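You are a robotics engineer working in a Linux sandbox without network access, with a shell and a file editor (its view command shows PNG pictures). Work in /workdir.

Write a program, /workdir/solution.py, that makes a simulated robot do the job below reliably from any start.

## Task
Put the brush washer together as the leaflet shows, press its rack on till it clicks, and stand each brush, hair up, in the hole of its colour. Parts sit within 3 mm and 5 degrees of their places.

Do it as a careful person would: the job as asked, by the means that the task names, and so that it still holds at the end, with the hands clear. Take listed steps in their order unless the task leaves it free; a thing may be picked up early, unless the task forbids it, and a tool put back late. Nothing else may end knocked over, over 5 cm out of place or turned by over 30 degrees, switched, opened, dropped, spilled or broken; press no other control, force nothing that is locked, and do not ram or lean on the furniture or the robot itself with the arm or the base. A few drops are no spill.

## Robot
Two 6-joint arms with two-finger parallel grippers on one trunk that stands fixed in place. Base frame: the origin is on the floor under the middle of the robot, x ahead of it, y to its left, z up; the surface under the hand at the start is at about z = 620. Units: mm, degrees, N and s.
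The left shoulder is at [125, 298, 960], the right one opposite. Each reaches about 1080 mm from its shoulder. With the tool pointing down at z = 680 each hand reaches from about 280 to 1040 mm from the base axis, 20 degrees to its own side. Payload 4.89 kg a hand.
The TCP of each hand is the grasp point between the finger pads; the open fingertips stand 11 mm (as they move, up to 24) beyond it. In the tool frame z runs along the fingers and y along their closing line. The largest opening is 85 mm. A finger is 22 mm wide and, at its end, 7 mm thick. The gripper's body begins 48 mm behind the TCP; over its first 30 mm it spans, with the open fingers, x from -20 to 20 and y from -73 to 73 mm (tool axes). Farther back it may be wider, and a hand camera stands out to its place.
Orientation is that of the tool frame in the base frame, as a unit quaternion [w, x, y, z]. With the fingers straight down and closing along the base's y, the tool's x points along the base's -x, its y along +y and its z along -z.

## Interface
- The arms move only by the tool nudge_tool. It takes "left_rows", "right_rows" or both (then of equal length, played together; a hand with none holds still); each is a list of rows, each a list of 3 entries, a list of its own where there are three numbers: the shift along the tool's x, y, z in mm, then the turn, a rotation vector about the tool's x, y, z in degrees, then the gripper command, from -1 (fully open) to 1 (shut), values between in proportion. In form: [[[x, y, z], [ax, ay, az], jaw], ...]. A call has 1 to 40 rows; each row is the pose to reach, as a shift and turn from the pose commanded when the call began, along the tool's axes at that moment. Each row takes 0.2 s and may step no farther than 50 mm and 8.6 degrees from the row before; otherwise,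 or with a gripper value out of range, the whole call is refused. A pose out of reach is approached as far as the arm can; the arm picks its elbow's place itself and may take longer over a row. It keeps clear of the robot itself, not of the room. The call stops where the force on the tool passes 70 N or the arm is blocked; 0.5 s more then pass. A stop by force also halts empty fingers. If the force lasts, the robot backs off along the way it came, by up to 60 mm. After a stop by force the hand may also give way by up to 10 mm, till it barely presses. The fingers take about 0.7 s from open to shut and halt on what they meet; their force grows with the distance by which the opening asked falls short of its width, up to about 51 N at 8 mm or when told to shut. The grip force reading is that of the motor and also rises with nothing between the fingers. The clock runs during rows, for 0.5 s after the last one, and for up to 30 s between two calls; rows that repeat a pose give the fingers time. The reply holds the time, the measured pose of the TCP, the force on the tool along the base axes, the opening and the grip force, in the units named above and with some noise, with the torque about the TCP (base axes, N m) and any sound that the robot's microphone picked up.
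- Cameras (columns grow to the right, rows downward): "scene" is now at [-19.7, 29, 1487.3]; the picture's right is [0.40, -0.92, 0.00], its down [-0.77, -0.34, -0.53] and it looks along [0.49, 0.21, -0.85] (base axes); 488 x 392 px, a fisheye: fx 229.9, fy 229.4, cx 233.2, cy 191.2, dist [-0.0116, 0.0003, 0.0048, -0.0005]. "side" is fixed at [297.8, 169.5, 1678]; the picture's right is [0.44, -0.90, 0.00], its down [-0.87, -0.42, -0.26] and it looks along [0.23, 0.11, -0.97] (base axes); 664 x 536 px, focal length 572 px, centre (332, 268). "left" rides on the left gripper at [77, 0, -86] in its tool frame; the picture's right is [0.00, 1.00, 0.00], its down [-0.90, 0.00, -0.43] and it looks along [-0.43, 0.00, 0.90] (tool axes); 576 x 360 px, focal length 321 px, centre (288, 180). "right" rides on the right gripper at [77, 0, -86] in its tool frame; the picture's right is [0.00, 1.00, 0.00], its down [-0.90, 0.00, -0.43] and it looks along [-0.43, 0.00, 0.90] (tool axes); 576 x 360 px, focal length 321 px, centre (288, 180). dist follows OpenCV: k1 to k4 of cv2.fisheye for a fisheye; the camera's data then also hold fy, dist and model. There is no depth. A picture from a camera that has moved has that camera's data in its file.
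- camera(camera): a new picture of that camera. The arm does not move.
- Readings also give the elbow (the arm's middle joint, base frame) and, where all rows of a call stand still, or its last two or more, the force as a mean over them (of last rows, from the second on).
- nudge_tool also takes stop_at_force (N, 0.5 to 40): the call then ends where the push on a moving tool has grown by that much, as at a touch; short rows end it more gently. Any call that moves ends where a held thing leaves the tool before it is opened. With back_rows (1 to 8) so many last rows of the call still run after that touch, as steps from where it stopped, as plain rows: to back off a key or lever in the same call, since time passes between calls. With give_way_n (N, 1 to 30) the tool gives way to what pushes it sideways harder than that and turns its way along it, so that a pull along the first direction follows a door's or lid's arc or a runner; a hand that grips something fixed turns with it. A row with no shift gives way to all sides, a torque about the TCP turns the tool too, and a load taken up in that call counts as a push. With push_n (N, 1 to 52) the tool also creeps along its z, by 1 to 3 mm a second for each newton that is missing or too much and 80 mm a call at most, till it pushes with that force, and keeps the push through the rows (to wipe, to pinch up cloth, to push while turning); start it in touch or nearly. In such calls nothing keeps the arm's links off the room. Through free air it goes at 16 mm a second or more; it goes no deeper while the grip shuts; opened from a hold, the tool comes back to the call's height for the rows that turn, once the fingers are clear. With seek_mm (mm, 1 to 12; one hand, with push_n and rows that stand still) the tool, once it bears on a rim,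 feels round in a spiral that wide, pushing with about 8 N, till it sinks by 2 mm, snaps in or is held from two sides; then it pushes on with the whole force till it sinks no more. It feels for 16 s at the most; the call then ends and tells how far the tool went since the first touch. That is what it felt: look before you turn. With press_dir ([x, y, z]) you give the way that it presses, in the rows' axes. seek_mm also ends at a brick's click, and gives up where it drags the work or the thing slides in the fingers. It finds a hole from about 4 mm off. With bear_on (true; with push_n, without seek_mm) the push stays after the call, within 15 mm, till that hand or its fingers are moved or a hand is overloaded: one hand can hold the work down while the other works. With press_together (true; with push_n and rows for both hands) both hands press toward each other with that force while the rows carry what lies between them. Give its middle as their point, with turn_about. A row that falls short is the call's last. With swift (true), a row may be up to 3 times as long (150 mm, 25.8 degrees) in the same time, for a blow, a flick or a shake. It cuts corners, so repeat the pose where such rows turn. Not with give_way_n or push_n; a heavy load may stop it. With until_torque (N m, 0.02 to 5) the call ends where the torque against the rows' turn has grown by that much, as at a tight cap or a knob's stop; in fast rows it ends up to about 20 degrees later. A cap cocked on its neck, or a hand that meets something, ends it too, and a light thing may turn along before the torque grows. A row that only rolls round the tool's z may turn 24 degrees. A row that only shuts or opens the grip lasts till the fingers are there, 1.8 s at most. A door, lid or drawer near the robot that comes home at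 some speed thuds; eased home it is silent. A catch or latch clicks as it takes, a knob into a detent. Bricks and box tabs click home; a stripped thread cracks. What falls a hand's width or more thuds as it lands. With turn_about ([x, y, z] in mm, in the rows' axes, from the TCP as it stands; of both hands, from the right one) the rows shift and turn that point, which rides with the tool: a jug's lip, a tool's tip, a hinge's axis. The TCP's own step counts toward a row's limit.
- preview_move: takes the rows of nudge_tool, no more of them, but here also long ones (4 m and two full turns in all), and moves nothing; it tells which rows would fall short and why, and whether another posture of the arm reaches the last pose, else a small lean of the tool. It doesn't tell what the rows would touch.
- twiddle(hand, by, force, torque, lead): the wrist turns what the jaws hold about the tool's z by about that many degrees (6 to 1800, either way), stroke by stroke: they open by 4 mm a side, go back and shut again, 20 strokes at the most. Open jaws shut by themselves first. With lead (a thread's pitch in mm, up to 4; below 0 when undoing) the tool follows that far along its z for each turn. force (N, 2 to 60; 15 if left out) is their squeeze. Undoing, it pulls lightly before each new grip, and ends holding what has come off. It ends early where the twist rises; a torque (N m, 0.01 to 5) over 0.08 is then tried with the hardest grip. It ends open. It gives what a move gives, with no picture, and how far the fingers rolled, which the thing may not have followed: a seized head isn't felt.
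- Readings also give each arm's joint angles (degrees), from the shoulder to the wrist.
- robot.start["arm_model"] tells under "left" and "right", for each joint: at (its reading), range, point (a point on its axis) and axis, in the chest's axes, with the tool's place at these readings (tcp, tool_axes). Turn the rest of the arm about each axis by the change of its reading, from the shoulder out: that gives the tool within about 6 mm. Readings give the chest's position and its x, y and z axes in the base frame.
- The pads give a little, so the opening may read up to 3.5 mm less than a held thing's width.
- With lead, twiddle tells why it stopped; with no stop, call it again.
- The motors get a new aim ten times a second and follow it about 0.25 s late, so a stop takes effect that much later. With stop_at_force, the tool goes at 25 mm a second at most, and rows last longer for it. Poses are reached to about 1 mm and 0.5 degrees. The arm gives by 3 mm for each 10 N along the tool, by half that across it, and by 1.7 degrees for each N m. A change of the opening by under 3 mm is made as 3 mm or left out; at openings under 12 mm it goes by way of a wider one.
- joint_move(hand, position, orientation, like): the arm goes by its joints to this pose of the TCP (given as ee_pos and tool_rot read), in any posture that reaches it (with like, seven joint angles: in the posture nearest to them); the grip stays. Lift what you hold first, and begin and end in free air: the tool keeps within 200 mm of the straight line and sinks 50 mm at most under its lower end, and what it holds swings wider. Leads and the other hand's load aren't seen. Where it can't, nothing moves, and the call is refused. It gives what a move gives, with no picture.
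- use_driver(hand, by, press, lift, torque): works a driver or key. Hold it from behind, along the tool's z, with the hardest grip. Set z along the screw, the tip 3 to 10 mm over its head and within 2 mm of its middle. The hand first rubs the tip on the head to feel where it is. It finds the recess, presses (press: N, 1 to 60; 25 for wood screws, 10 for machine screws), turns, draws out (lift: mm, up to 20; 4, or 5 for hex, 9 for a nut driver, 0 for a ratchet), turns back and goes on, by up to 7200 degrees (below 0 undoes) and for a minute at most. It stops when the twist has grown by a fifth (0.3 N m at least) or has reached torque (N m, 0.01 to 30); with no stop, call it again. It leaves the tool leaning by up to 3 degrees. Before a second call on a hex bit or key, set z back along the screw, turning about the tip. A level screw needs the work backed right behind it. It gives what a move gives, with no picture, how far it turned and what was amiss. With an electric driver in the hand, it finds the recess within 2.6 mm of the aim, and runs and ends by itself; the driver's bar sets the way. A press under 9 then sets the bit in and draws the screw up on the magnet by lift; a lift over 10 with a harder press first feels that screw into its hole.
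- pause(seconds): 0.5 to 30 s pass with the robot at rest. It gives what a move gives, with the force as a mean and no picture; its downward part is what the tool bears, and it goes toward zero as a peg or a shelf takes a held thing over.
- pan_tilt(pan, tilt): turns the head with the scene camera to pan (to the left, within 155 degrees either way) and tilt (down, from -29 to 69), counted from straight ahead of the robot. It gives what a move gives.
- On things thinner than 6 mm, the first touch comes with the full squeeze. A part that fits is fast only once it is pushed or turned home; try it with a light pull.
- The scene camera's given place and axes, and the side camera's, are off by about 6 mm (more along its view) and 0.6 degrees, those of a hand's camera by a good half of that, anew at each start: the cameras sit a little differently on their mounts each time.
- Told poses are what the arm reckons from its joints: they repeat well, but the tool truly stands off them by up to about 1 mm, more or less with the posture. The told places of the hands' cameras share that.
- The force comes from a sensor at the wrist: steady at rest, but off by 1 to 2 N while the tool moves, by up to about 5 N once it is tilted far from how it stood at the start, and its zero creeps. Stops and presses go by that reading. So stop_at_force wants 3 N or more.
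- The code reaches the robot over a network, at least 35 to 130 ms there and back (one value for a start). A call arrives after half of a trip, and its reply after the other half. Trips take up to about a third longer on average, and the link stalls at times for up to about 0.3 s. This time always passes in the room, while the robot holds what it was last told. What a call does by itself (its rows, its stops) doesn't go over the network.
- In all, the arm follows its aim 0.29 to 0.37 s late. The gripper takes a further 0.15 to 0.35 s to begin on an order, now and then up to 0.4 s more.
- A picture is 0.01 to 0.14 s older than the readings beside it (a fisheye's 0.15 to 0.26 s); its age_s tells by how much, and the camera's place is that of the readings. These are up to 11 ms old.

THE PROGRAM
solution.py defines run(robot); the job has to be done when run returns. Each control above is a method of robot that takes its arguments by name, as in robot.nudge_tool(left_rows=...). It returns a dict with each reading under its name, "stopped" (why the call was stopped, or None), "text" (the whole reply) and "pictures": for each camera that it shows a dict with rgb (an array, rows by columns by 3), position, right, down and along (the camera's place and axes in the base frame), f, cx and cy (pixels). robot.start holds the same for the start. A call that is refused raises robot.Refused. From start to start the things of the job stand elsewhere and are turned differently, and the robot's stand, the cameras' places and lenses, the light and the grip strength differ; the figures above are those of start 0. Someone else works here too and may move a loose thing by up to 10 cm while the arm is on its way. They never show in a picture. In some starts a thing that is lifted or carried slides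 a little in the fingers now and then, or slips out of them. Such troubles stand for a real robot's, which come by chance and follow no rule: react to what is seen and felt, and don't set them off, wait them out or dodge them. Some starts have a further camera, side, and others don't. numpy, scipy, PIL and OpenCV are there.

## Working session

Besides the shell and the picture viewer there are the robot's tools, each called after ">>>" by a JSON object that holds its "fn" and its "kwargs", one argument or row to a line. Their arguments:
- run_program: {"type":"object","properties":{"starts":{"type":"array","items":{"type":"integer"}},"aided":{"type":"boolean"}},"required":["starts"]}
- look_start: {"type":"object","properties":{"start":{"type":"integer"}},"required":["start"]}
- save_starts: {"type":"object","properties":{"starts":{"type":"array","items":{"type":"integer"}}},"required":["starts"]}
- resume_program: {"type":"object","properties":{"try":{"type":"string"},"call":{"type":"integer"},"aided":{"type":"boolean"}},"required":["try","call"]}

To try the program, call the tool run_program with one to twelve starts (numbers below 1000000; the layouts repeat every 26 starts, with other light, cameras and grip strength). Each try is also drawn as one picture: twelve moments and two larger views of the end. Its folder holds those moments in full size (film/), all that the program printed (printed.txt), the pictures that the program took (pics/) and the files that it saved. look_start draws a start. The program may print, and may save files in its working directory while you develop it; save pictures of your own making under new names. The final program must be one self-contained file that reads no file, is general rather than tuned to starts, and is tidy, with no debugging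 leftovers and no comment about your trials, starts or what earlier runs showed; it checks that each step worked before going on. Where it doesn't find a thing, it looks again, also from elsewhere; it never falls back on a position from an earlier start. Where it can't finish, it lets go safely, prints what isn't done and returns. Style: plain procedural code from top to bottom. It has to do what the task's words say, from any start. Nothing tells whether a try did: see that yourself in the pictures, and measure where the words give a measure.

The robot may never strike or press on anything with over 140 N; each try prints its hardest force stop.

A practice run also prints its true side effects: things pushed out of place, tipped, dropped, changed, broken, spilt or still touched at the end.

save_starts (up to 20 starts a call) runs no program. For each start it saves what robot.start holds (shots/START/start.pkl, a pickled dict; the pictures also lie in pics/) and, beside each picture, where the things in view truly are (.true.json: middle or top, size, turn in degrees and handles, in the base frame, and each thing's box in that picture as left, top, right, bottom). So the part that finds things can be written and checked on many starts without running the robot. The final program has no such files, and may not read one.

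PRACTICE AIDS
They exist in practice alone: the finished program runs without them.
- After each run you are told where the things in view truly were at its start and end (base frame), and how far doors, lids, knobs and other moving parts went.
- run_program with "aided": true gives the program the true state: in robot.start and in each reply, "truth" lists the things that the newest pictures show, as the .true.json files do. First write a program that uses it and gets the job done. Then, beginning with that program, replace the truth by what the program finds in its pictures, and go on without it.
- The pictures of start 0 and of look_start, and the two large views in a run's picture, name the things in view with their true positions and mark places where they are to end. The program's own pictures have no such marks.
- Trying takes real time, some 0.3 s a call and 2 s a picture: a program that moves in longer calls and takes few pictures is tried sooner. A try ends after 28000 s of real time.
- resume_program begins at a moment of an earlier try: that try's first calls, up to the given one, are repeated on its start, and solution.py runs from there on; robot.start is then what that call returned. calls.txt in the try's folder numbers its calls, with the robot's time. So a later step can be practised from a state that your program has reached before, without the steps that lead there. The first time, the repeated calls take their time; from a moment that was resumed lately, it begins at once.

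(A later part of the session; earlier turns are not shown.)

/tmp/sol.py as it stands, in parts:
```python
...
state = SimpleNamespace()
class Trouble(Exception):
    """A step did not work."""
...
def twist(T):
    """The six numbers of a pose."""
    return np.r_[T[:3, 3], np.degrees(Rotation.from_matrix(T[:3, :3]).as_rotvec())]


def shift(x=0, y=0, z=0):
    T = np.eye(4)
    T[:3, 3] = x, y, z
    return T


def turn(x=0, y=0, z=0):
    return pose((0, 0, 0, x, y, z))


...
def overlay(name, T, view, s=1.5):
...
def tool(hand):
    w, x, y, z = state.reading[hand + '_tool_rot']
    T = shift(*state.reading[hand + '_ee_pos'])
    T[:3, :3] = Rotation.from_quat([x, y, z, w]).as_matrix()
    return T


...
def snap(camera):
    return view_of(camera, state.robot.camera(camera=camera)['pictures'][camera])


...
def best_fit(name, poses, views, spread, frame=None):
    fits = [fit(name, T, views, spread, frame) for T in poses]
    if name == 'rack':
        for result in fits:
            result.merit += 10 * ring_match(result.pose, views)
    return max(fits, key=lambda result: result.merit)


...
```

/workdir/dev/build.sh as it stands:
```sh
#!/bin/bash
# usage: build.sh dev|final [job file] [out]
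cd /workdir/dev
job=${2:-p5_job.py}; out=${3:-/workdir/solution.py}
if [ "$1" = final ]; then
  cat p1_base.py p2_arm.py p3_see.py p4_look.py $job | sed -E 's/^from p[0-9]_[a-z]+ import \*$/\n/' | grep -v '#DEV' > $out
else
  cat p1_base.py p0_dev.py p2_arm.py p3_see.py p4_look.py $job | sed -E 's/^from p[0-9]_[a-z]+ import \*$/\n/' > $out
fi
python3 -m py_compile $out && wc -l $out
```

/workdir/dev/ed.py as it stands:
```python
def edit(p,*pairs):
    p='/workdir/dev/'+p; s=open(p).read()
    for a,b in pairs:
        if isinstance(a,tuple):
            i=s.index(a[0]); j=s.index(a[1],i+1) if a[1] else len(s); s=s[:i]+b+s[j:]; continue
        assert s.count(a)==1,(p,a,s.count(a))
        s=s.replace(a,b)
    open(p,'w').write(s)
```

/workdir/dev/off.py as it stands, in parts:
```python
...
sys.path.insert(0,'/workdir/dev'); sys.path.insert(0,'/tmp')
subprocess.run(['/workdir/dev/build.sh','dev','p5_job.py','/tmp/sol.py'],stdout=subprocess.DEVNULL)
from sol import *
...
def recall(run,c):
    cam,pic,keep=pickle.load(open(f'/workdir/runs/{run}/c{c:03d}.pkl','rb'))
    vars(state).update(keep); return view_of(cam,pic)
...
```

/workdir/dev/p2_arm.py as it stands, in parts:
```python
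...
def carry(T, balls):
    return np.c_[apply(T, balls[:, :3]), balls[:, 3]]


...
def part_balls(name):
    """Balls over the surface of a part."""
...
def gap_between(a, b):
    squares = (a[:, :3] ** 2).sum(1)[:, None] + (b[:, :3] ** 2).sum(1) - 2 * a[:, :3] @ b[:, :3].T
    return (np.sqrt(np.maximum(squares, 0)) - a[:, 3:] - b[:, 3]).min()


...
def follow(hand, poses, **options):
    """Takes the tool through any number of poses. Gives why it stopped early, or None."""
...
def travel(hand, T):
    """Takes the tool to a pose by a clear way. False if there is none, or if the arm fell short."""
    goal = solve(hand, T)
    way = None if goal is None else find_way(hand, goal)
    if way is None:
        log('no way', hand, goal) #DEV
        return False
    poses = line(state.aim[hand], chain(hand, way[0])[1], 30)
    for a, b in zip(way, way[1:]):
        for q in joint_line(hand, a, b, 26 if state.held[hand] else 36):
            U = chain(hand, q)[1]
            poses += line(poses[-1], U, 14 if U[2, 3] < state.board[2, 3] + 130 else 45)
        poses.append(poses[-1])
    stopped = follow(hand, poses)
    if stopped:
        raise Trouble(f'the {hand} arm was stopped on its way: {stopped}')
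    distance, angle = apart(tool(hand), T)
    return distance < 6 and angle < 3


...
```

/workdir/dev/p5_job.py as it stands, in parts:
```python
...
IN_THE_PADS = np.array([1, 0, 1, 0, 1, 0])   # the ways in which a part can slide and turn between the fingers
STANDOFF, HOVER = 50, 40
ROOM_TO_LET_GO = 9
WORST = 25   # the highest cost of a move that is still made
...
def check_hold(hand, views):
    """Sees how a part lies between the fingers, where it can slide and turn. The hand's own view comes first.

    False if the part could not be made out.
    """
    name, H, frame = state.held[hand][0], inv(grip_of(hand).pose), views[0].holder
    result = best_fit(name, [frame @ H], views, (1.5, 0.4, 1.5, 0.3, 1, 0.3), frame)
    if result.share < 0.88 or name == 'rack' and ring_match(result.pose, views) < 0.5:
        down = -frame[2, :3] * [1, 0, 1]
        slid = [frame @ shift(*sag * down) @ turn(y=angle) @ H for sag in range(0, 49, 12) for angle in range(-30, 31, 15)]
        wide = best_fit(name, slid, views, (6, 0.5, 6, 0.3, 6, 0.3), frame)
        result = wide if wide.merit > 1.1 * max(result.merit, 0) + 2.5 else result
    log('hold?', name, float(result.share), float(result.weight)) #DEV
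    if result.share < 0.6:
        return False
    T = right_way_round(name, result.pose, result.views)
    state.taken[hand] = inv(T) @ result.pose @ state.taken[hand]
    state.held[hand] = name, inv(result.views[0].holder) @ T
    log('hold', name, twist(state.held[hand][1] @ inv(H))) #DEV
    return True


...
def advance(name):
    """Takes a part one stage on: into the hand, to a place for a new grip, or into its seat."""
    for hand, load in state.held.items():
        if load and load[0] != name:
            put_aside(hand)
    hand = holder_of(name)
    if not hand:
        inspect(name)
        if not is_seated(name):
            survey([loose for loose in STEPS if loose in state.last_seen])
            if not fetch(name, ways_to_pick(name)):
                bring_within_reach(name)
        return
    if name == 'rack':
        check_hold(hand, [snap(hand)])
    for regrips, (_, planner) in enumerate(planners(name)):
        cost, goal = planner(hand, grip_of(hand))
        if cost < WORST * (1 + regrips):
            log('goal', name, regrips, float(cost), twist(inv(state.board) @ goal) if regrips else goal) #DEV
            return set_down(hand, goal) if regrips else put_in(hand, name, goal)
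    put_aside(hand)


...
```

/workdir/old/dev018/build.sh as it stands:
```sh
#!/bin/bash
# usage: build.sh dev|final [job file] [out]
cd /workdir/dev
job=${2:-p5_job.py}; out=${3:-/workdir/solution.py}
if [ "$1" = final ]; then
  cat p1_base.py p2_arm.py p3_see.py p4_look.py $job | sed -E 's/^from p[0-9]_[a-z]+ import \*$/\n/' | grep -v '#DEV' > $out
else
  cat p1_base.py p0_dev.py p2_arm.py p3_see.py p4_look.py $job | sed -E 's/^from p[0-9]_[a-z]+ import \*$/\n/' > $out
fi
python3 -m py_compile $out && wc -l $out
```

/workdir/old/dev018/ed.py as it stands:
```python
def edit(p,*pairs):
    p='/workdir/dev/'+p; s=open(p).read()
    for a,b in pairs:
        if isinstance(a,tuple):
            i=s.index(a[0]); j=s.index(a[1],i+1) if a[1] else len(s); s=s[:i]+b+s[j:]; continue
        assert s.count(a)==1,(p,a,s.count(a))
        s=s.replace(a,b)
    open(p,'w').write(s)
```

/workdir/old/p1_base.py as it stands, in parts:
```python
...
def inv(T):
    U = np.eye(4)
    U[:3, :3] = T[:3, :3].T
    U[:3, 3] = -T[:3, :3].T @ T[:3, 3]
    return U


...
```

View /workdir/runs/027_start225/film.png

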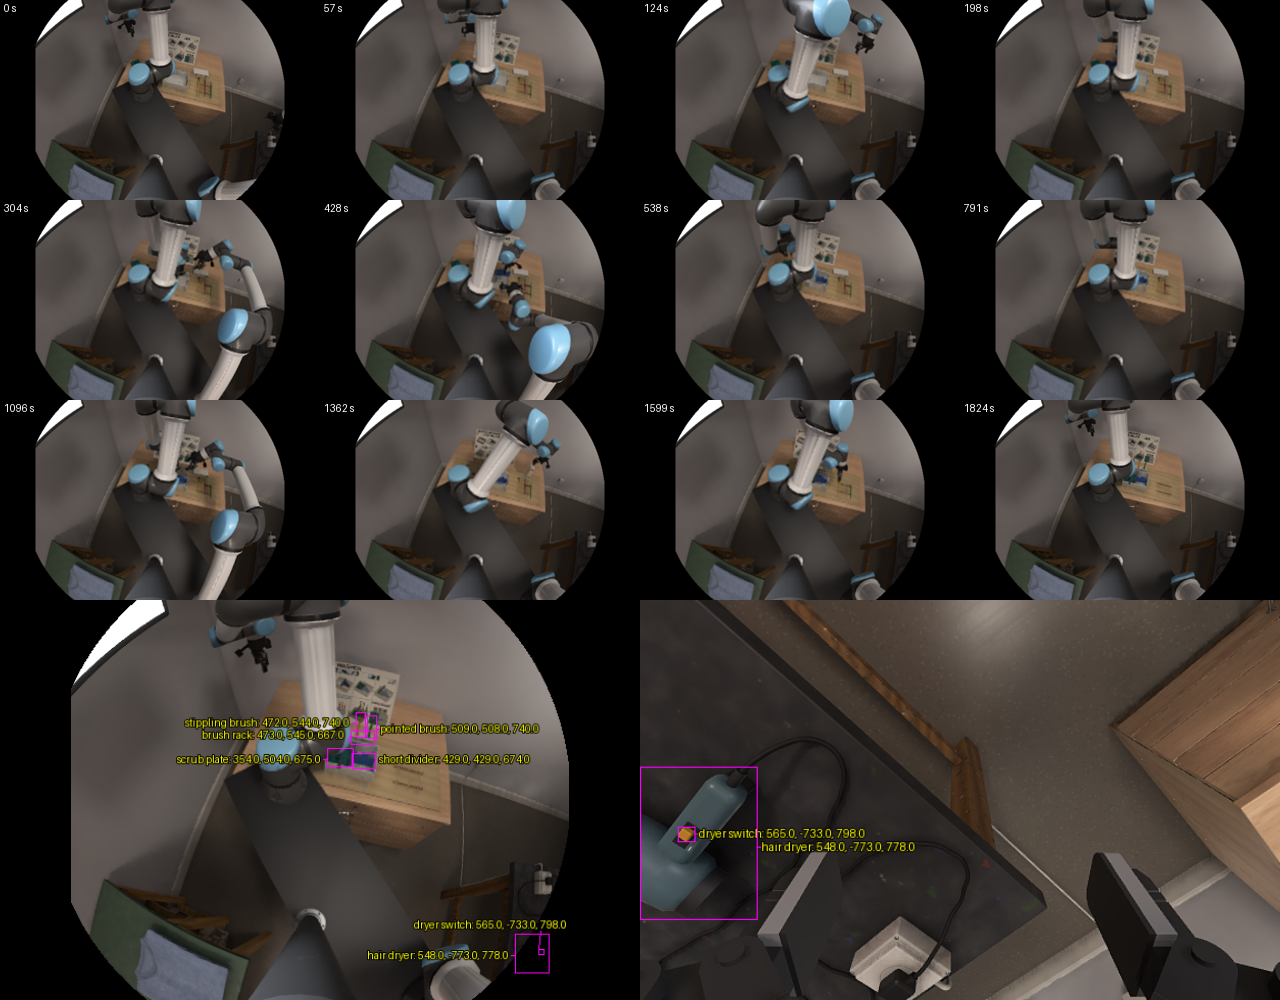

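```bash
cd /workdir/dev; grep -n "c36[7-9] \|c37[0-4] " ../runs/027_start225/log.txt | cut -c1-250 | head -60; cat > a_.py <<'E'
from off import *
ims=[]
for c in (368,372):
    v=recall('027_start225',c); h='left'
    name,H=state.held[h]
    ims.append(overlay(name,tool(h)@H,v))
    print(twist(inv(state.board)@tool(h)), twist(H), twist(inv(state.board)@tool(h)@H))
cv2.imwrite('/tmp/a.png',np.concatenate(ims,1))
E
timeout 100 python3 a_.py
```

```text
805:1200.8 c367 nudge left 10 {'stop_at_force': 30} off 0.50 0.10 [ 2.4 -0.7  0.2] 61.90 [-26.  46. 123. 186.  57. -60.] 
806:1200.8 c368 snap left cpu 668.52
807:1200.8 c368   fit 278 rack 1 share 0.96 w 47 x [ 0.    0.04 -0.65 -0.08  0.07 -0.28] at [682.2  444.44 696.45  86.17 -29.86 -30.21]
808:1200.8 c368   fit 279 rack 1 share 0.50 w 22 x [ -1.26   0.11  -9.68  -0.03 -11.49  -0.2 ] at [681.29 445.3  709.42  68.84 -57.66   2.28]
809:1200.8 c368   fit 280 rack 1 share 0.41 w 32 x [ -4.78  -0.26 -10.09  -0.2   -4.22  -0.18] at [682.13 444.17 708.99  79.15 -43.44 -15.12]
810:1200.8 c368   fit 281 rack 1 share 0.96 w 47 x [ 0.    0.04 -0.65 -0.07  0.07 -0.28] at [682.2  444.44 696.45  86.17 -29.86 -30.21]
811:1200.8 c368   fit 282 rack 1 share 0.34 w 13 x [-0.17  0.31  4.82  0.18  5.38 -0.08] at [683.11 443.99 690.75  91.88 -14.73 -46.17]
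812:1200.8 c368   fit 283 rack 1 share 0.28 w 37 x [-1.45  0.19  9.24  0.22  1.2  -0.19] at [684.67 442.56 687.58  94.12  -6.04 -54.42]
813:1200.8 c368   fit 284 rack 1 share 0.09 w 44 x [-0.36 -0.36 -1.58  0.04  0.61  0.05] at [683.74 442.65 688.78  74.59 -50.32  -7.41]
814:1200.8 c368   fit 285 rack 1 share 0.20 w 48 x [-0.15 -0.28 -5.07 -0.12 -4.84 -0.3 ] at [682.3  443.93 690.25  78.79 -43.76 -14.61]
815:1200.8 c368   fit 286 rack 1 share 0.30 w 41 x [ 2.62  0.02  2.6  -0.21 -0.87 -0.14] at [682.29 444.35 680.46  86.04 -30.64 -29.47]
816:1200.8 c368   fit 287 rack 1 share 0.59 w 22 x [ 4.42 -0.19  4.68  0.24  4.54 -0.21] at [679.1  446.42 676.15  91.55 -15.31 -45.51]
817:1200.8 c368   fit 288 rack 1 share 0.17 w 39 x [-0.7   0.15 -0.12  0.02 -0.7   0.04] at [680.21 446.12 682.87  94.06  -7.66 -52.93]
818:1200.8 c368   fit 289 rack 1 share 0.21 w 22 x [-0.71 -0.29 -6.26  0.06 -3.61  0.15] at [683.32 443.06 681.39  72.64 -53.1   -4.17]
819:1200.8 c368   fit 290 rack 1 share 0.25 w 38 x [ 1.1  -0.24 -1.2   0.16 -3.28  0.16] at [683.69 442.76 674.23  79.31 -43.13 -16.25]
820:1200.8 c368   fit 291 rack 1 share 0.25 w 49 x [-4.96 -0.08 -7.61  0.14 -0.39 -0.16] at [682.2  444.1  680.97  85.88 -30.34 -30.05]
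821:1200.8 c368   fit 292 rack 1 share 0.42 w 22 x [-0.5   0.08  0.84  0.18  4.77 -0.24] at [679.69 446.22 670.21  91.64 -15.1  -45.63]
822:1200.8 c368   fit 293 rack 1 share 0.30 w 22 x [ 2.9   0.08  3.03  0.03  0.29 -0.01] at [679.   446.93 666.16  94.22  -6.83 -53.67]
823:1200.8 c368   fit 294 rack 1 share 0.30 w 35 x [-0.3   0.13  4.7   0.04 -2.04  0.03] at [688.08 439.73 660.05  73.37 -52.01  -5.31]
824:1200.8 c368   fit 295 rack 1 share 0.21 w 42 x [-3.42  0.12  1.    0.11 -4.84 -0.06] at [689.04 438.85 663.36  78.65 -43.98 -14.88]
825:1200.8 c368   fit 296 rack 1 share 0.27 w 38 x [ 0.27  0.22  6.04 -0.04  4.5  -0.29] at [682.53 444.18 654.63  87.56 -26.61 -33.67]
826:1200.8 c368   fit 297 rack 1 share 0.28 w 39 x [-2.06 -0.19 -9.36  0.12 -1.65 -0.15] at [678.83 446.57 667.67  90.07 -20.11 -40.7 ]
827:1200.8 c368   fit 298 rack 1 share 0.66 w 22 x [-1.84  0.17  1.44  0.08 -2.6  -0.25] at [682.83 443.78 658.24  93.43  -9.02 -51.41]
828:1200.8 c368   fit 299 rack 1 share 0.34 w 29 x [  1.99  -0.07 -11.37   0.05  -3.07   0.05] at [680.12 445.83 659.82  72.89 -52.67  -4.52]
829:1200.8 c368   fit 300 rack 1 share 0.30 w 29 x [ 2.59 -0.09  3.3   0.16  9.51 -0.14] at [676.5  448.44 644.85  84.12 -34.   -26.08]
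830:1200.8 c368   fit 301 rack 1 share 0.32 w 30 x [ 2.43 -0.12  2.04  0.08 -2.81 -0.2 ] at [683.81 442.61 645.11  85.09 -32.04 -28.11]
831:1200.8 c368   fit 302 rack 1 share 0.08 w 37 x [-0.96  0.04 -5.4  -0.05  1.92 -0.08] at [677.74 447.88 651.74  91.2  -17.37 -43.36]
832:1200.8 c368   fit 303 rack 1 share 0.12 w 13 x [ 2.15 -0.16 -2.91 -0.02  0.69 -0.02] at [676.15 448.9  647.4   94.33  -6.46 -53.92]
833:1200.8 c368 hold? rack 0.96 47.21
834:1200.8 c368 hold rack [ 0.    0.04 -0.65 -0.08  0.07 -0.28]
835:1200.8 c368 goal rack 1 12.06 [ 156.   -225.     75.   -127.28    0.    127.28]
836:1200.8 c368 way left 5 25
837:1222.8 c369 nudge left 40 {} off 0.50 0.30 [-3.   3.4 -1.2] 61.90 [ -5.  49.  71.  88. 114. -39.] 
838:1225.3 c370 nudge left 9 {} off 20.90 1.40 [ 3.3  8.7 54.4] 61.90 [  1.  56.  68.  81. 124. -31.] heard: thud
839:1225.3 c370 TROUBLE the rack could not be brought to a free place
840:1227.8 c371 nudge left 8 {'stop_at_force': 25} off 20.60 1.20 [-3.8  4.2 -0.7] 61.90 [  1.  54.  69.  79. 124. -30.] 
841:1227.8 c372 snap left cpu 681.38
842:1227.8 c372   fit 304 rack 1 share 0.26 w 47 x [-0.08 -0.32  0.3   0.03  0.14  0.33] at [ 684.02  437.82  775.82  100.45   41.37 -101.35]
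843:1227.8 c372   fit 305 rack 1 share 0.37 w 45 x [ 6.44  0.64  5.26  0.08  2.05 -0.54] at [681.   442.27 776.2  100.42  15.21 -81.19]
844:1227.8 c372   fit 306 rack 1 share 0.41 w 52 x [ 4.28  0.34 -0.39 -0.16  4.82  0.4 ] at [683.79 439.04 778.76 100.95  31.12 -94.5 ]
845:1227.8 c372   fit 307 rack 1 share 0.36 w 42 x [ 0.52  0.54 -5.45 -0.09 -2.45 -0.48] at [687.67 435.45 779.86 101.08  39.38 -98.84]
846:1227.8 c372   fit 308 rack 1 share 0.39 w 13 x [ 0.46 -0.06  3.2   0.03  0.38 -0.12] at [ 681.52  440.71  776.44   98.73   57.33 -110.63]
847:1227.8 c372   fit 309 rack 1 share 0.27 w 34 x [-9.54 -0.14 -2.04 -0.17 -6.95  0.07] at [ 688.54  433.59  772.49   97.36   65.27 -115.46]
848:1227.8 c372   fit 310 rack 1 share 0.25 w 41 x [-5.48  0.29  8.46  0.17  3.12  0.2 ] at [683.4  439.06 752.46  99.98  15.79 -82.58]
849:1227.8 c372   fit 311 rack 1 share 0.32 w 42 x [ 0.84  0.64  1.04 -0.08 -0.89 -0.05] at [685.04 438.14 762.86 101.04  26.01 -90.14]
850:1227.8 c372   fit 312 rack 1 share 0.31 w 42 x [-4.3   0.33 -4.95  0.12 -1.78 -0.08] at [689.46 433.22 763.53 100.65  39.81 -99.66]
851:1227.8 c372   fit 313 rack 1 share 0.25 w 13 x [-0.54 -0.2   4.04 -0.06 -0.31  0.01] at [ 681.47  440.5   763.02   98.93   56.48 -110.35]
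852:1227.8 c372   fit 314 rack 1 share 0.35 w 35 x [ 1.08  0.38  4.55 -0.    6.65  0.1 ] at [ 679.44  443.36  766.83   93.16   80.12 -123.23]
853:1227.8 c372   fit 315 rack 1 share 0.34 w 39 x [ 1.96 -0.11 -7.67 -0.02  1.63 -0.08] at [689.32 432.78 756.16 100.18  14.5  -81.32]
854:1227.8 c372   fit 316 rack 1 share 0.31 w 41 x [-5.68  0.51 -3.83 -0.01  5.58  0.04] at [688.14 434.72 749.12 100.99  32.18 -94.66]
855:1227.8 c372   fit 317 rack 1 share 0.43 w 43 x [-3.28  0.1   1.18 -0.09 -4.25  0.15] at [686.61 435.65 748.48 100.91  37.11 -98.26]
856:1227.8 c372   fit 318 rack 1 share 0.38 w 12 x [-3.32  0.45 -2.53  0.11  0.39 -0.01] at [ 686.51  436.24  752.75   98.6    57.26 -110.76]
857:1227.8 c372   fit 319 rack 1 share 0.24 w 35 x [ 3.81  0.39  1.87  0.28  5.46 -0.11] at [ 678.97  443.68  758.51   93.22   78.99 -122.38]
858:1227.8 c372   fit 320 rack 1 share 0.26 w 38 x [ 7.03 -0.51 -2.68  0.03  0.14 -0.21] at [684.59 436.97 745.2  100.07  13.25 -80.12]
859:1227.8 c372   fit 321 rack 1 share 0.39 w 39 x [-1.56 -0.05 -6.98 -0.17  3.74 -0.03] at [688.   434.19 742.2  101.2   30.39 -93.36]
860:1227.8 c372   fit 322 rack 1 share 0.41 w 45 x [ 2.78 -0.28 -1.11 -0.12 -4.76  0.19] at [685.94 435.72 742.71 100.95  36.57 -97.96]
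861:1227.8 c372   fit 323 rack 1 share 0.64 w 11 x [-2.79  0.54 -3.15  0.07 -6.37  0.04] at [ 689.91  432.89  740.97   99.68   50.21 -106.57]
862:1227.8 c372   fit 324 rack 1 share 0.28 w 30 x [ 2.73  0.4  -0.23  0.04  1.03  0.02] at [ 681.92  440.75  746.22   94.95   73.99 -120.04]
863:1227.8 c372   fit 325 rack 1 share 0.32 w 35 x [ 1.93  0.17  4.    0.02 -7.8   0.11] at [688.68 433.43 725.1   98.84   6.   -74.67]
864:1227.8 c372   fit 326 rack 1 share 0.27 w 38 x [ 6.01  0.22 -3.68  0.07  0.82 -0.06] at [684.32 438.04 733.92 100.93  27.72 -91.3 ]
[ 127.67 -219.09   73.2    99.91  111.38  -32.93] [  -0.22   31.      8.19   35.03 -106.36  106.36] [ 159.02 -220.76   66.69   72.08  -64.59  -64.82]
[ 124.95 -232.1   151.7   -95.52  -95.    -47.7 ] [  -0.06   31.05    7.49   34.77 -106.23  106.2 ] [ 156.   -226.23  147.05  127.27   -0.28 -127.21]
```

View /tmp/a.png

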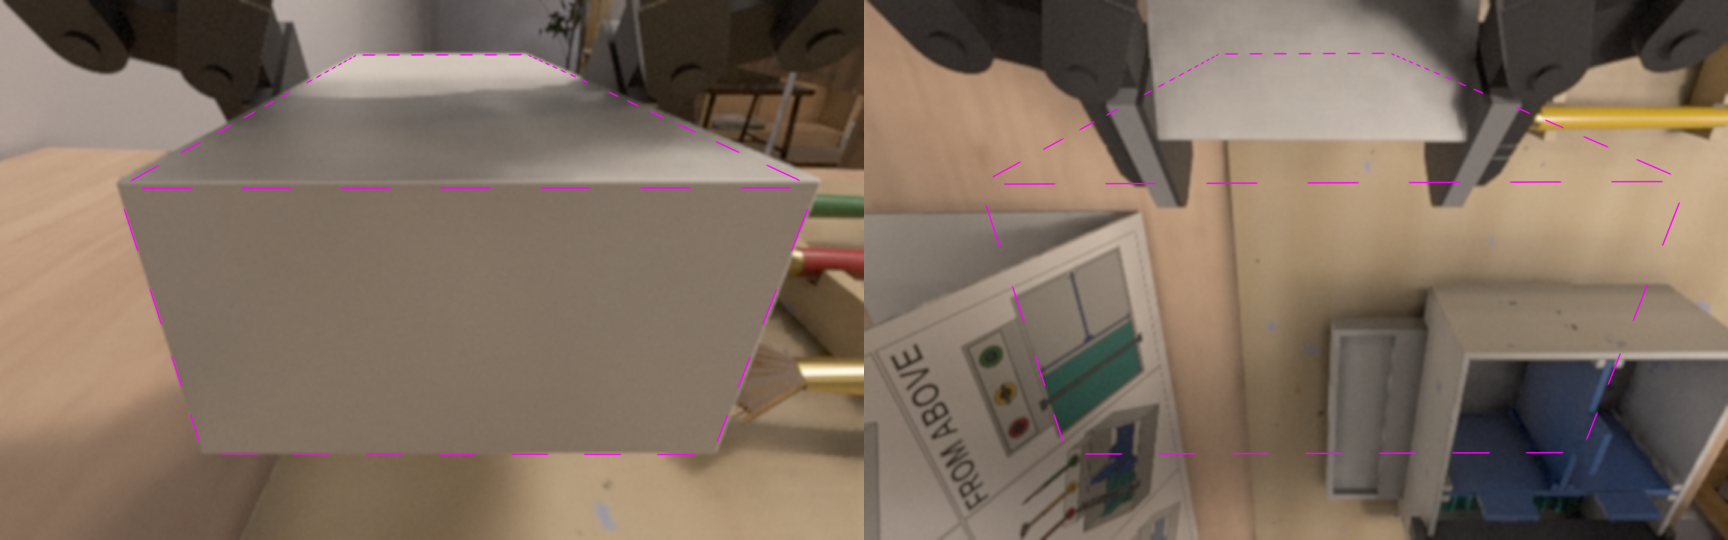

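```bash
cd /workdir/dev; cat > e1.py <<'E'
from ed import edit
edit('p2_arm.py',
("""    \"\"\"Takes the tool to a pose by a clear way. False if there is none, or if the arm fell short.\"\"\"
""","""    \"\"\"Takes the tool to a pose by a clear way. False if there is none, or if the arm fell short.

    A load may come to hang lower than is known, so it is carried slowly and the arm stops at a touch.
    \"\"\"
"""),
("""    stopped = follow(hand, poses)
    if stopped:
        raise Trouble(f'the {hand} arm was stopped""","""    stopped = follow(hand, poses, stop_at_force=16) if state.held[hand] else follow(hand, poses)
    if stopped:
        raise Trouble(f'the {hand} arm was stopped"""))
edit('p5_job.py',
("""        slid = [frame @ shift(*sag * down) @ turn(y=angle) @ H for sag in range(0, 49, 12) for angle in range(-30, 31, 15)]
        wide = best_fit(name, slid, views, (6, 0.5, 6, 0.3, 6, 0.3), frame)
""","""        slid = [frame @ shift(*sag * down) @ turn(y=angle) @ H
                for sag in range(0, 100, 12) for angle in range(-30, 31, 15)]
        slid = [T for T in slid if gap_between(carry(T, part_balls(name)), carry(frame, PADS)) < 0]
        wide = best_fit(name, slid or [frame @ H], views, (6, 0.5, 6, 0.3, 6, 0.3), frame)
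"""),
("""STANDOFF, HOVER = 50, 40
""","""PADS = np.array([[0, 0, 3, 24]])   # a ball round them
STANDOFF, HOVER = 50, 40
"""),
("""    if name == 'rack':
        check_hold(hand, [snap(hand)])
""","""    if name == 'rack' or state.troubles:
        check_hold(hand, [snap(hand)])
"""))
E
python3 e1.py; cat > a_.py <<'E'
from off import *
ims=[]
for c in (368,372):
    v=recall('027_start225',c); h='left'
    t=time.time(); print(check_hold(h,[v]), time.time()-t)
    name,H=state.held[h]
    ims.append(overlay(name,tool(h)@H,v))
    print(twist(H), twist(inv(state.board)@tool(h)@H))
cv2.imwrite('/tmp/a.png',np.concatenate(ims,1))
E
timeout 100 python3 a_.py; tail -48 /tmp/off/log.txt | cut -c1-150
```

```text
True 0.9074294567108154
[  -0.06   31.05    7.49   34.77 -106.23  106.2 ] [ 159.02 -220.21   67.15   72.16  -64.29  -64.71]
True 1.6935675144195557
[-70.24  30.77  58.58  45.2  -97.76  98.01] [ 155.35 -227.19   60.25 -120.07  -13.11  120.61]
1200.8 c0   fit 21 rack 1 share 0.66 w 22 x [-1.84  0.17  1.44  0.08 -2.6  -0.25] at [682.83 443.78 658.24  93.43  -9.02 -51.41]
1200.8 c0 hold? rack 0.96 47.21
1200.8 c0 hold rack [ 0.    0.04 -0.65 -0.08  0.07 -0.28]
1227.8 c0   fit 22 rack 1 share 0.26 w 47 x [-0.08 -0.32  0.3   0.03  0.14  0.33] at [ 684.02  437.82  775.82  100.45   41.37 -101.35]
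1227.8 c0   fit 23 rack 1 share 0.37 w 45 x [ 6.44  0.64  5.26  0.08  2.05 -0.54] at [681.   442.27 776.2  100.42  15.21 -81.19]
1227.8 c0   fit 24 rack 1 share 0.41 w 52 x [ 4.28  0.34 -0.39 -0.16  4.82  0.4 ] at [683.79 439.04 778.76 100.95  31.12 -94.5 ]
1227.8 c0   fit 25 rack 1 share 0.36 w 42 x [ 0.52  0.54 -5.45 -0.09 -2.45 -0.48] at [687.67 435.45 779.86 101.08  39.38 -98.84]
1227.8 c0   fit 26 rack 1 share 0.39 w 13 x [ 0.46 -0.06  3.2   0.03  0.38 -0.12] at [ 681.52  440.71  776.44   98.73   57.33 -110.63]
1227.8 c0   fit 27 rack 1 share 0.27 w 34 x [-9.54 -0.14 -2.04 -0.17 -6.95  0.07] at [ 688.54  433.59  772.49   97.36   65.27 -115.46]
1227.8 c0   fit 28 rack 1 share 0.25 w 41 x [-5.48  0.29  8.46  0.17  3.12  0.2 ] at [683.4  439.06 752.46  99.98  15.79 -82.58]
1227.8 c0   fit 29 rack 1 share 0.32 w 42 x [ 0.84  0.64  1.04 -0.08 -0.89 -0.05] at [685.04 438.14 762.86 101.04  26.01 -90.14]
1227.8 c0   fit 30 rack 1 share 0.31 w 42 x [-4.3   0.33 -4.95  0.12 -1.78 -0.08] at [689.46 433.22 763.53 100.65  39.81 -99.66]
1227.8 c0   fit 31 rack 1 share 0.25 w 13 x [-0.54 -0.2   4.04 -0.06 -0.31  0.01] at [ 681.47  440.5   763.02   98.93   56.48 -110.35]
1227.8 c0   fit 32 rack 1 share 0.35 w 35 x [ 1.08  0.38  4.55 -0.    6.65  0.1 ] at [ 679.44  443.36  766.83   93.16   80.12 -123.23]
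1227.8 c0   fit 33 rack 1 share 0.34 w 39 x [ 1.96 -0.11 -7.67 -0.02  1.63 -0.08] at [689.32 432.78 756.16 100.18  14.5  -81.32]
1227.8 c0   fit 34 rack 1 share 0.31 w 41 x [-5.68  0.51 -3.83 -0.01  5.58  0.04] at [688.14 434.72 749.12 100.99  32.18 -94.66]
1227.8 c0   fit 35 rack 1 share 0.43 w 43 x [-3.28  0.1   1.18 -0.09 -4.25  0.15] at [686.61 435.65 748.48 100.91  37.11 -98.26]
1227.8 c0   fit 36 rack 1 share 0.38 w 12 x [-3.32  0.45 -2.53  0.11  0.39 -0.01] at [ 686.51  436.24  752.75   98.6    57.26 -110.76]
1227.8 c0   fit 37 rack 1 share 0.24 w 35 x [ 3.81  0.39  1.87  0.28  5.46 -0.11] at [ 678.97  443.68  758.51   93.22   78.99 -122.38]
1227.8 c0   fit 38 rack 1 share 0.26 w 38 x [ 7.03 -0.51 -2.68  0.03  0.14 -0.21] at [684.59 436.97 745.2  100.07  13.25 -80.12]
1227.8 c0   fit 39 rack 1 share 0.39 w 39 x [-1.56 -0.05 -6.98 -0.17  3.74 -0.03] at [688.   434.19 742.2  101.2   30.39 -93.36]
1227.8 c0   fit 40 rack 1 share 0.41 w 45 x [ 2.78 -0.28 -1.11 -0.12 -4.76  0.19] at [685.94 435.72 742.71 100.95  36.57 -97.96]
1227.8 c0   fit 41 rack 1 share 0.64 w 11 x [-2.79  0.54 -3.15  0.07 -6.37  0.04] at [ 689.91  432.89  740.97   99.68   50.21 -106.57]
1227.8 c0   fit 42 rack 1 share 0.28 w 30 x [ 2.73  0.4  -0.23  0.04  1.03  0.02] at [ 681.92  440.75  746.22   94.95   73.99 -120.04]
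1227.8 c0   fit 43 rack 1 share 0.32 w 35 x [ 1.93  0.17  4.    0.02 -7.8   0.11] at [688.68 433.43 725.1   98.84   6.   -74.67]
1227.8 c0   fit 44 rack 1 share 0.27 w 38 x [ 6.01  0.22 -3.68  0.07  0.82 -0.06] at [684.32 438.04 733.92 100.93  27.72 -91.3 ]
1227.8 c0   fit 45 rack 1 share 0.36 w 42 x [ 6.09  0.28  1.3  -0.08 -3.75  0.21] at [683.54 438.77 731.97 100.85  37.57 -98.66]
1227.8 c0   fit 46 rack 1 share 0.36 w 32 x [ 3.86  0.33  5.44  0.01  5.63 -0.04] at [ 675.5   447.04  730.67   97.7    62.79 -113.92]
1227.8 c0   fit 47 rack 1 share 0.25 w 24 x [ 4.19  0.19 -9.54  0.15  3.2  -0.12] at [ 684.89  437.45  741.34   94.14   76.51 -121.11]
1227.8 c0   fit 48 rack 1 share 0.25 w 41 x [ 5.88 -0.31 -3.51  0.14  1.42 -0.11] at [684.43 437.12 720.77 100.03  14.42 -81.1 ]
1227.8 c0   fit 49 rack 1 share 0.30 w 35 x [  2.25   0.57 -18.16  -0.13   4.4    0.08] at [691.44 431.43 728.02 101.09  30.96 -93.92]
1227.8 c0   fit 50 rack 1 share 0.39 w 39 x [-0.79  0.1  -5.75 -0.06 -3.15  0.13] at [690.34 431.66 718.74 100.83  38.23 -98.98]
1227.8 c0   fit 51 rack 1 share 0.44 w 23 x [-3.76  0.15 -3.81 -0.14  0.32  0.18] at [ 687.11  435.01  717.15   98.87   56.98 -110.91]
1227.8 c0   fit 52 rack 1 share 0.20 w 25 x [ 7.05 -0.13  2.27  0.03 -0.11  0.15] at [ 678.75  442.89  723.99   95.29   72.62 -119.54]
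1227.8 c0   fit 53 rack 1 share 0.08 w 29 x [-2.53 -0.2  -8.4   0.05 -8.72  0.03] at [700.46 421.04 705.32  98.72   5.25 -73.92]
1227.8 c0   fit 54 rack 1 share 0.35 w 28 x [-4.39  0.17 -3.7  -0.15 -1.28  0.07] at [690.51 431.67 701.46 101.03  25.53 -90.  ]
1227.8 c0   fit 55 rack 1 share 0.32 w 24 x [ 1.28  0.15 -2.02 -0.23 -7.19  0.14] at [691.79 430.38 706.32 101.16  34.19 -96.28]
1227.8 c0   fit 56 rack 1 share 0.63 w 24 x [ 0.12  0.43 -4.41 -0.14 -2.04  0.14] at [ 688.13  434.37  708.41   99.29   54.54 -109.41]
1227.8 c0   fit 57 rack 1 share 0.20 w 30 x [-1.77  0.21 -1.63 -0.1  -2.16  0.1 ] at [ 686.86  435.33  707.1    96.05   70.43 -118.3 ]
1227.8 c0   fit 58 rack 1 share 0.32 w 34 x [ 3.5  -0.16 -8.   -0.12 -2.42  0.04] at [690.83 430.88 698.33 100.98  24.49 -89.17]
1227.8 c0   fit 59 rack 1 share 0.26 w 28 x [ 4.24  0.2  -3.48 -0.11 -7.4  -0.03] at [692.65 429.67 697.71 101.1   34.16 -95.97]
1227.8 c0   fit 60 rack 1 share 0.89 w 22 x [-2.57 -0.16  3.47 -0.08 -2.03  0.13] at [ 684.56  436.91  689.54   99.21   54.57 -109.4 ]
1227.8 c0   fit 61 rack 1 share 0.21 w 31 x [-1.98 -0.25 -1.75  0.24  0.33 -0.04] at [ 684.09  437.12  695.23   94.9    73.28 -119.61]
1227.8 c0   fit 62 rack 1 share 0.27 w 35 x [-2.4  -0.35  3.51  0.   -2.2   0.02] at [686.57 434.61 674.7  100.88  24.77 -89.28]
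1227.8 c0   fit 63 rack 1 share 0.26 w 25 x [-4.   -0.35 -6.43  0.14 -7.23 -0.04] at [698.02 423.1  680.87 100.83  34.43 -96.05]
1227.8 c0   fit 64 rack 1 share 0.35 w 32 x [-1.74 -0.32  5.3   0.03  0.96  0.08] at [ 679.57  441.51  677.42   98.57   57.77 -111.21]
1227.8 c0 hold? rack 0.89 21.91
1227.8 c0 hold rack [-71.66  -0.25  51.24  -0.1   12.97   0.12]
```

View /tmp/a.png

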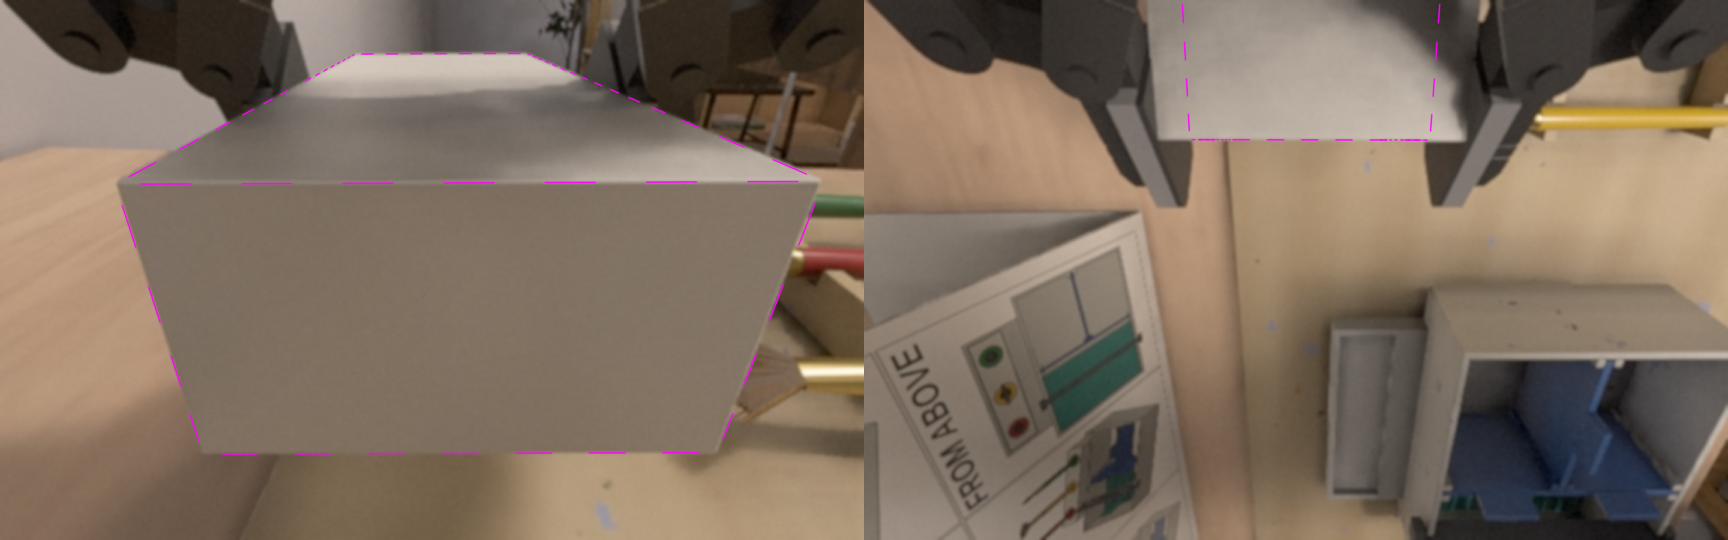

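```bash
cd /workdir/dev; cat > e1.py <<'E'
from ed import edit
edit('p5_job.py',
("""        down = -frame[2, :3] * [1, 0, 1]
        slid = [frame @ shift(*sag * down) @ turn(y=angle) @ H
                for sag in range(0, 100, 12) for angle in range(-30, 31, 15)]
        slid = [T for T in slid if gap_between(carry(T, part_balls(name)), carry(frame, PADS)) < 0]
""","""        down = -frame[2, :3] * [1, 0, 1]
        sags, asides = (range(0, 97, 12), range(-28, 29, 14)) if result.share < 0.6 else (range(0, 49, 12), [0])
        slid = [frame @ shift(*sag * down + aside * np.cross(down, [0, 1, 0])) @ turn(y=angle) @ H
                for sag, aside, angle in itertools.product(sags, asides, range(-30, 31, 15))]
        slid = [T for T in slid if gap_between(carry(T, part_balls(name)), carry(frame, PADS)) < 0]
"""))
E
python3 e1.py; timeout 100 python3 a_.py; grep "^1227" /tmp/off/log.txt | sort -k8,8 -n -r | head -8 | cut -c1-150; tail -2 /tmp/off/log.txt
```

```text
True 0.9421336650848389
[  -0.06   31.05    7.49   34.77 -106.23  106.2 ] [ 159.02 -220.21   67.15   72.16  -64.29  -64.71]
True 7.883660554885864
[-70.18  30.74  58.5   45.2  -97.76  98.01] [ 155.33 -227.22   60.35 -120.07  -13.11  120.61]
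1227.8 c0   fit 143 rack 1 share 1.00 w 7 x [ 1.01  0.    0.85 -0.13 -0.53  0.16] at [ 703.41  418.43  728.69  100.75   40.78 -100.75]
1227.8 c0   fit 119 rack 1 share 1.00 w 9 x [ 0.22  0.44 -1.55 -0.08  0.47  0.19] at [ 704.85  417.66  741.07  100.61   41.77 -101.44]
1227.8 c0   fit 139 rack 1 share 0.95 w 9 x [ 8.8   0.26 -4.08 -0.1  -3.18  0.18] at [ 694.19  428.13  739.81   99.41   53.33 -108.73]
1227.8 c0   fit 195 rack 1 share 0.89 w 22 x [-2.5  -0.18  3.38 -0.08 -2.03  0.13] at [ 684.56  436.88  689.65   99.21   54.57 -109.4 ]
1227.8 c0   fit 164 rack 1 share 0.89 w 9 x [ 3.92  0.01  1.57 -0.1  -0.94  0.12] at [ 702.15  419.68  718.76  100.75   40.41 -100.44]
1227.8 c0   fit 160 rack 1 share 0.87 w 9 x [ 6.86  0.03  3.61 -0.1  -2.38  0.13] at [ 690.29  431.64  721.56   99.29   54.21 -109.19]
1227.8 c0   fit 184 rack 1 share 0.86 w 10 x [ 6.45 -0.04  2.94 -0.1   2.23  0.13] at [ 697.35  424.32  706.79  100.52   43.58 -102.53]
1227.8 c0   fit 95 rack 1 share 0.77 w 9 x [ 1.52  0.3  -5.25 -0.1   1.92  0.2 ] at [ 705.91  416.51  755.77  100.52   43.2  -102.41]
1227.8 c0 hold? rack 0.89 21.91
1227.8 c0 hold rack [-71.59  -0.27  51.15  -0.1   12.97   0.12]
```

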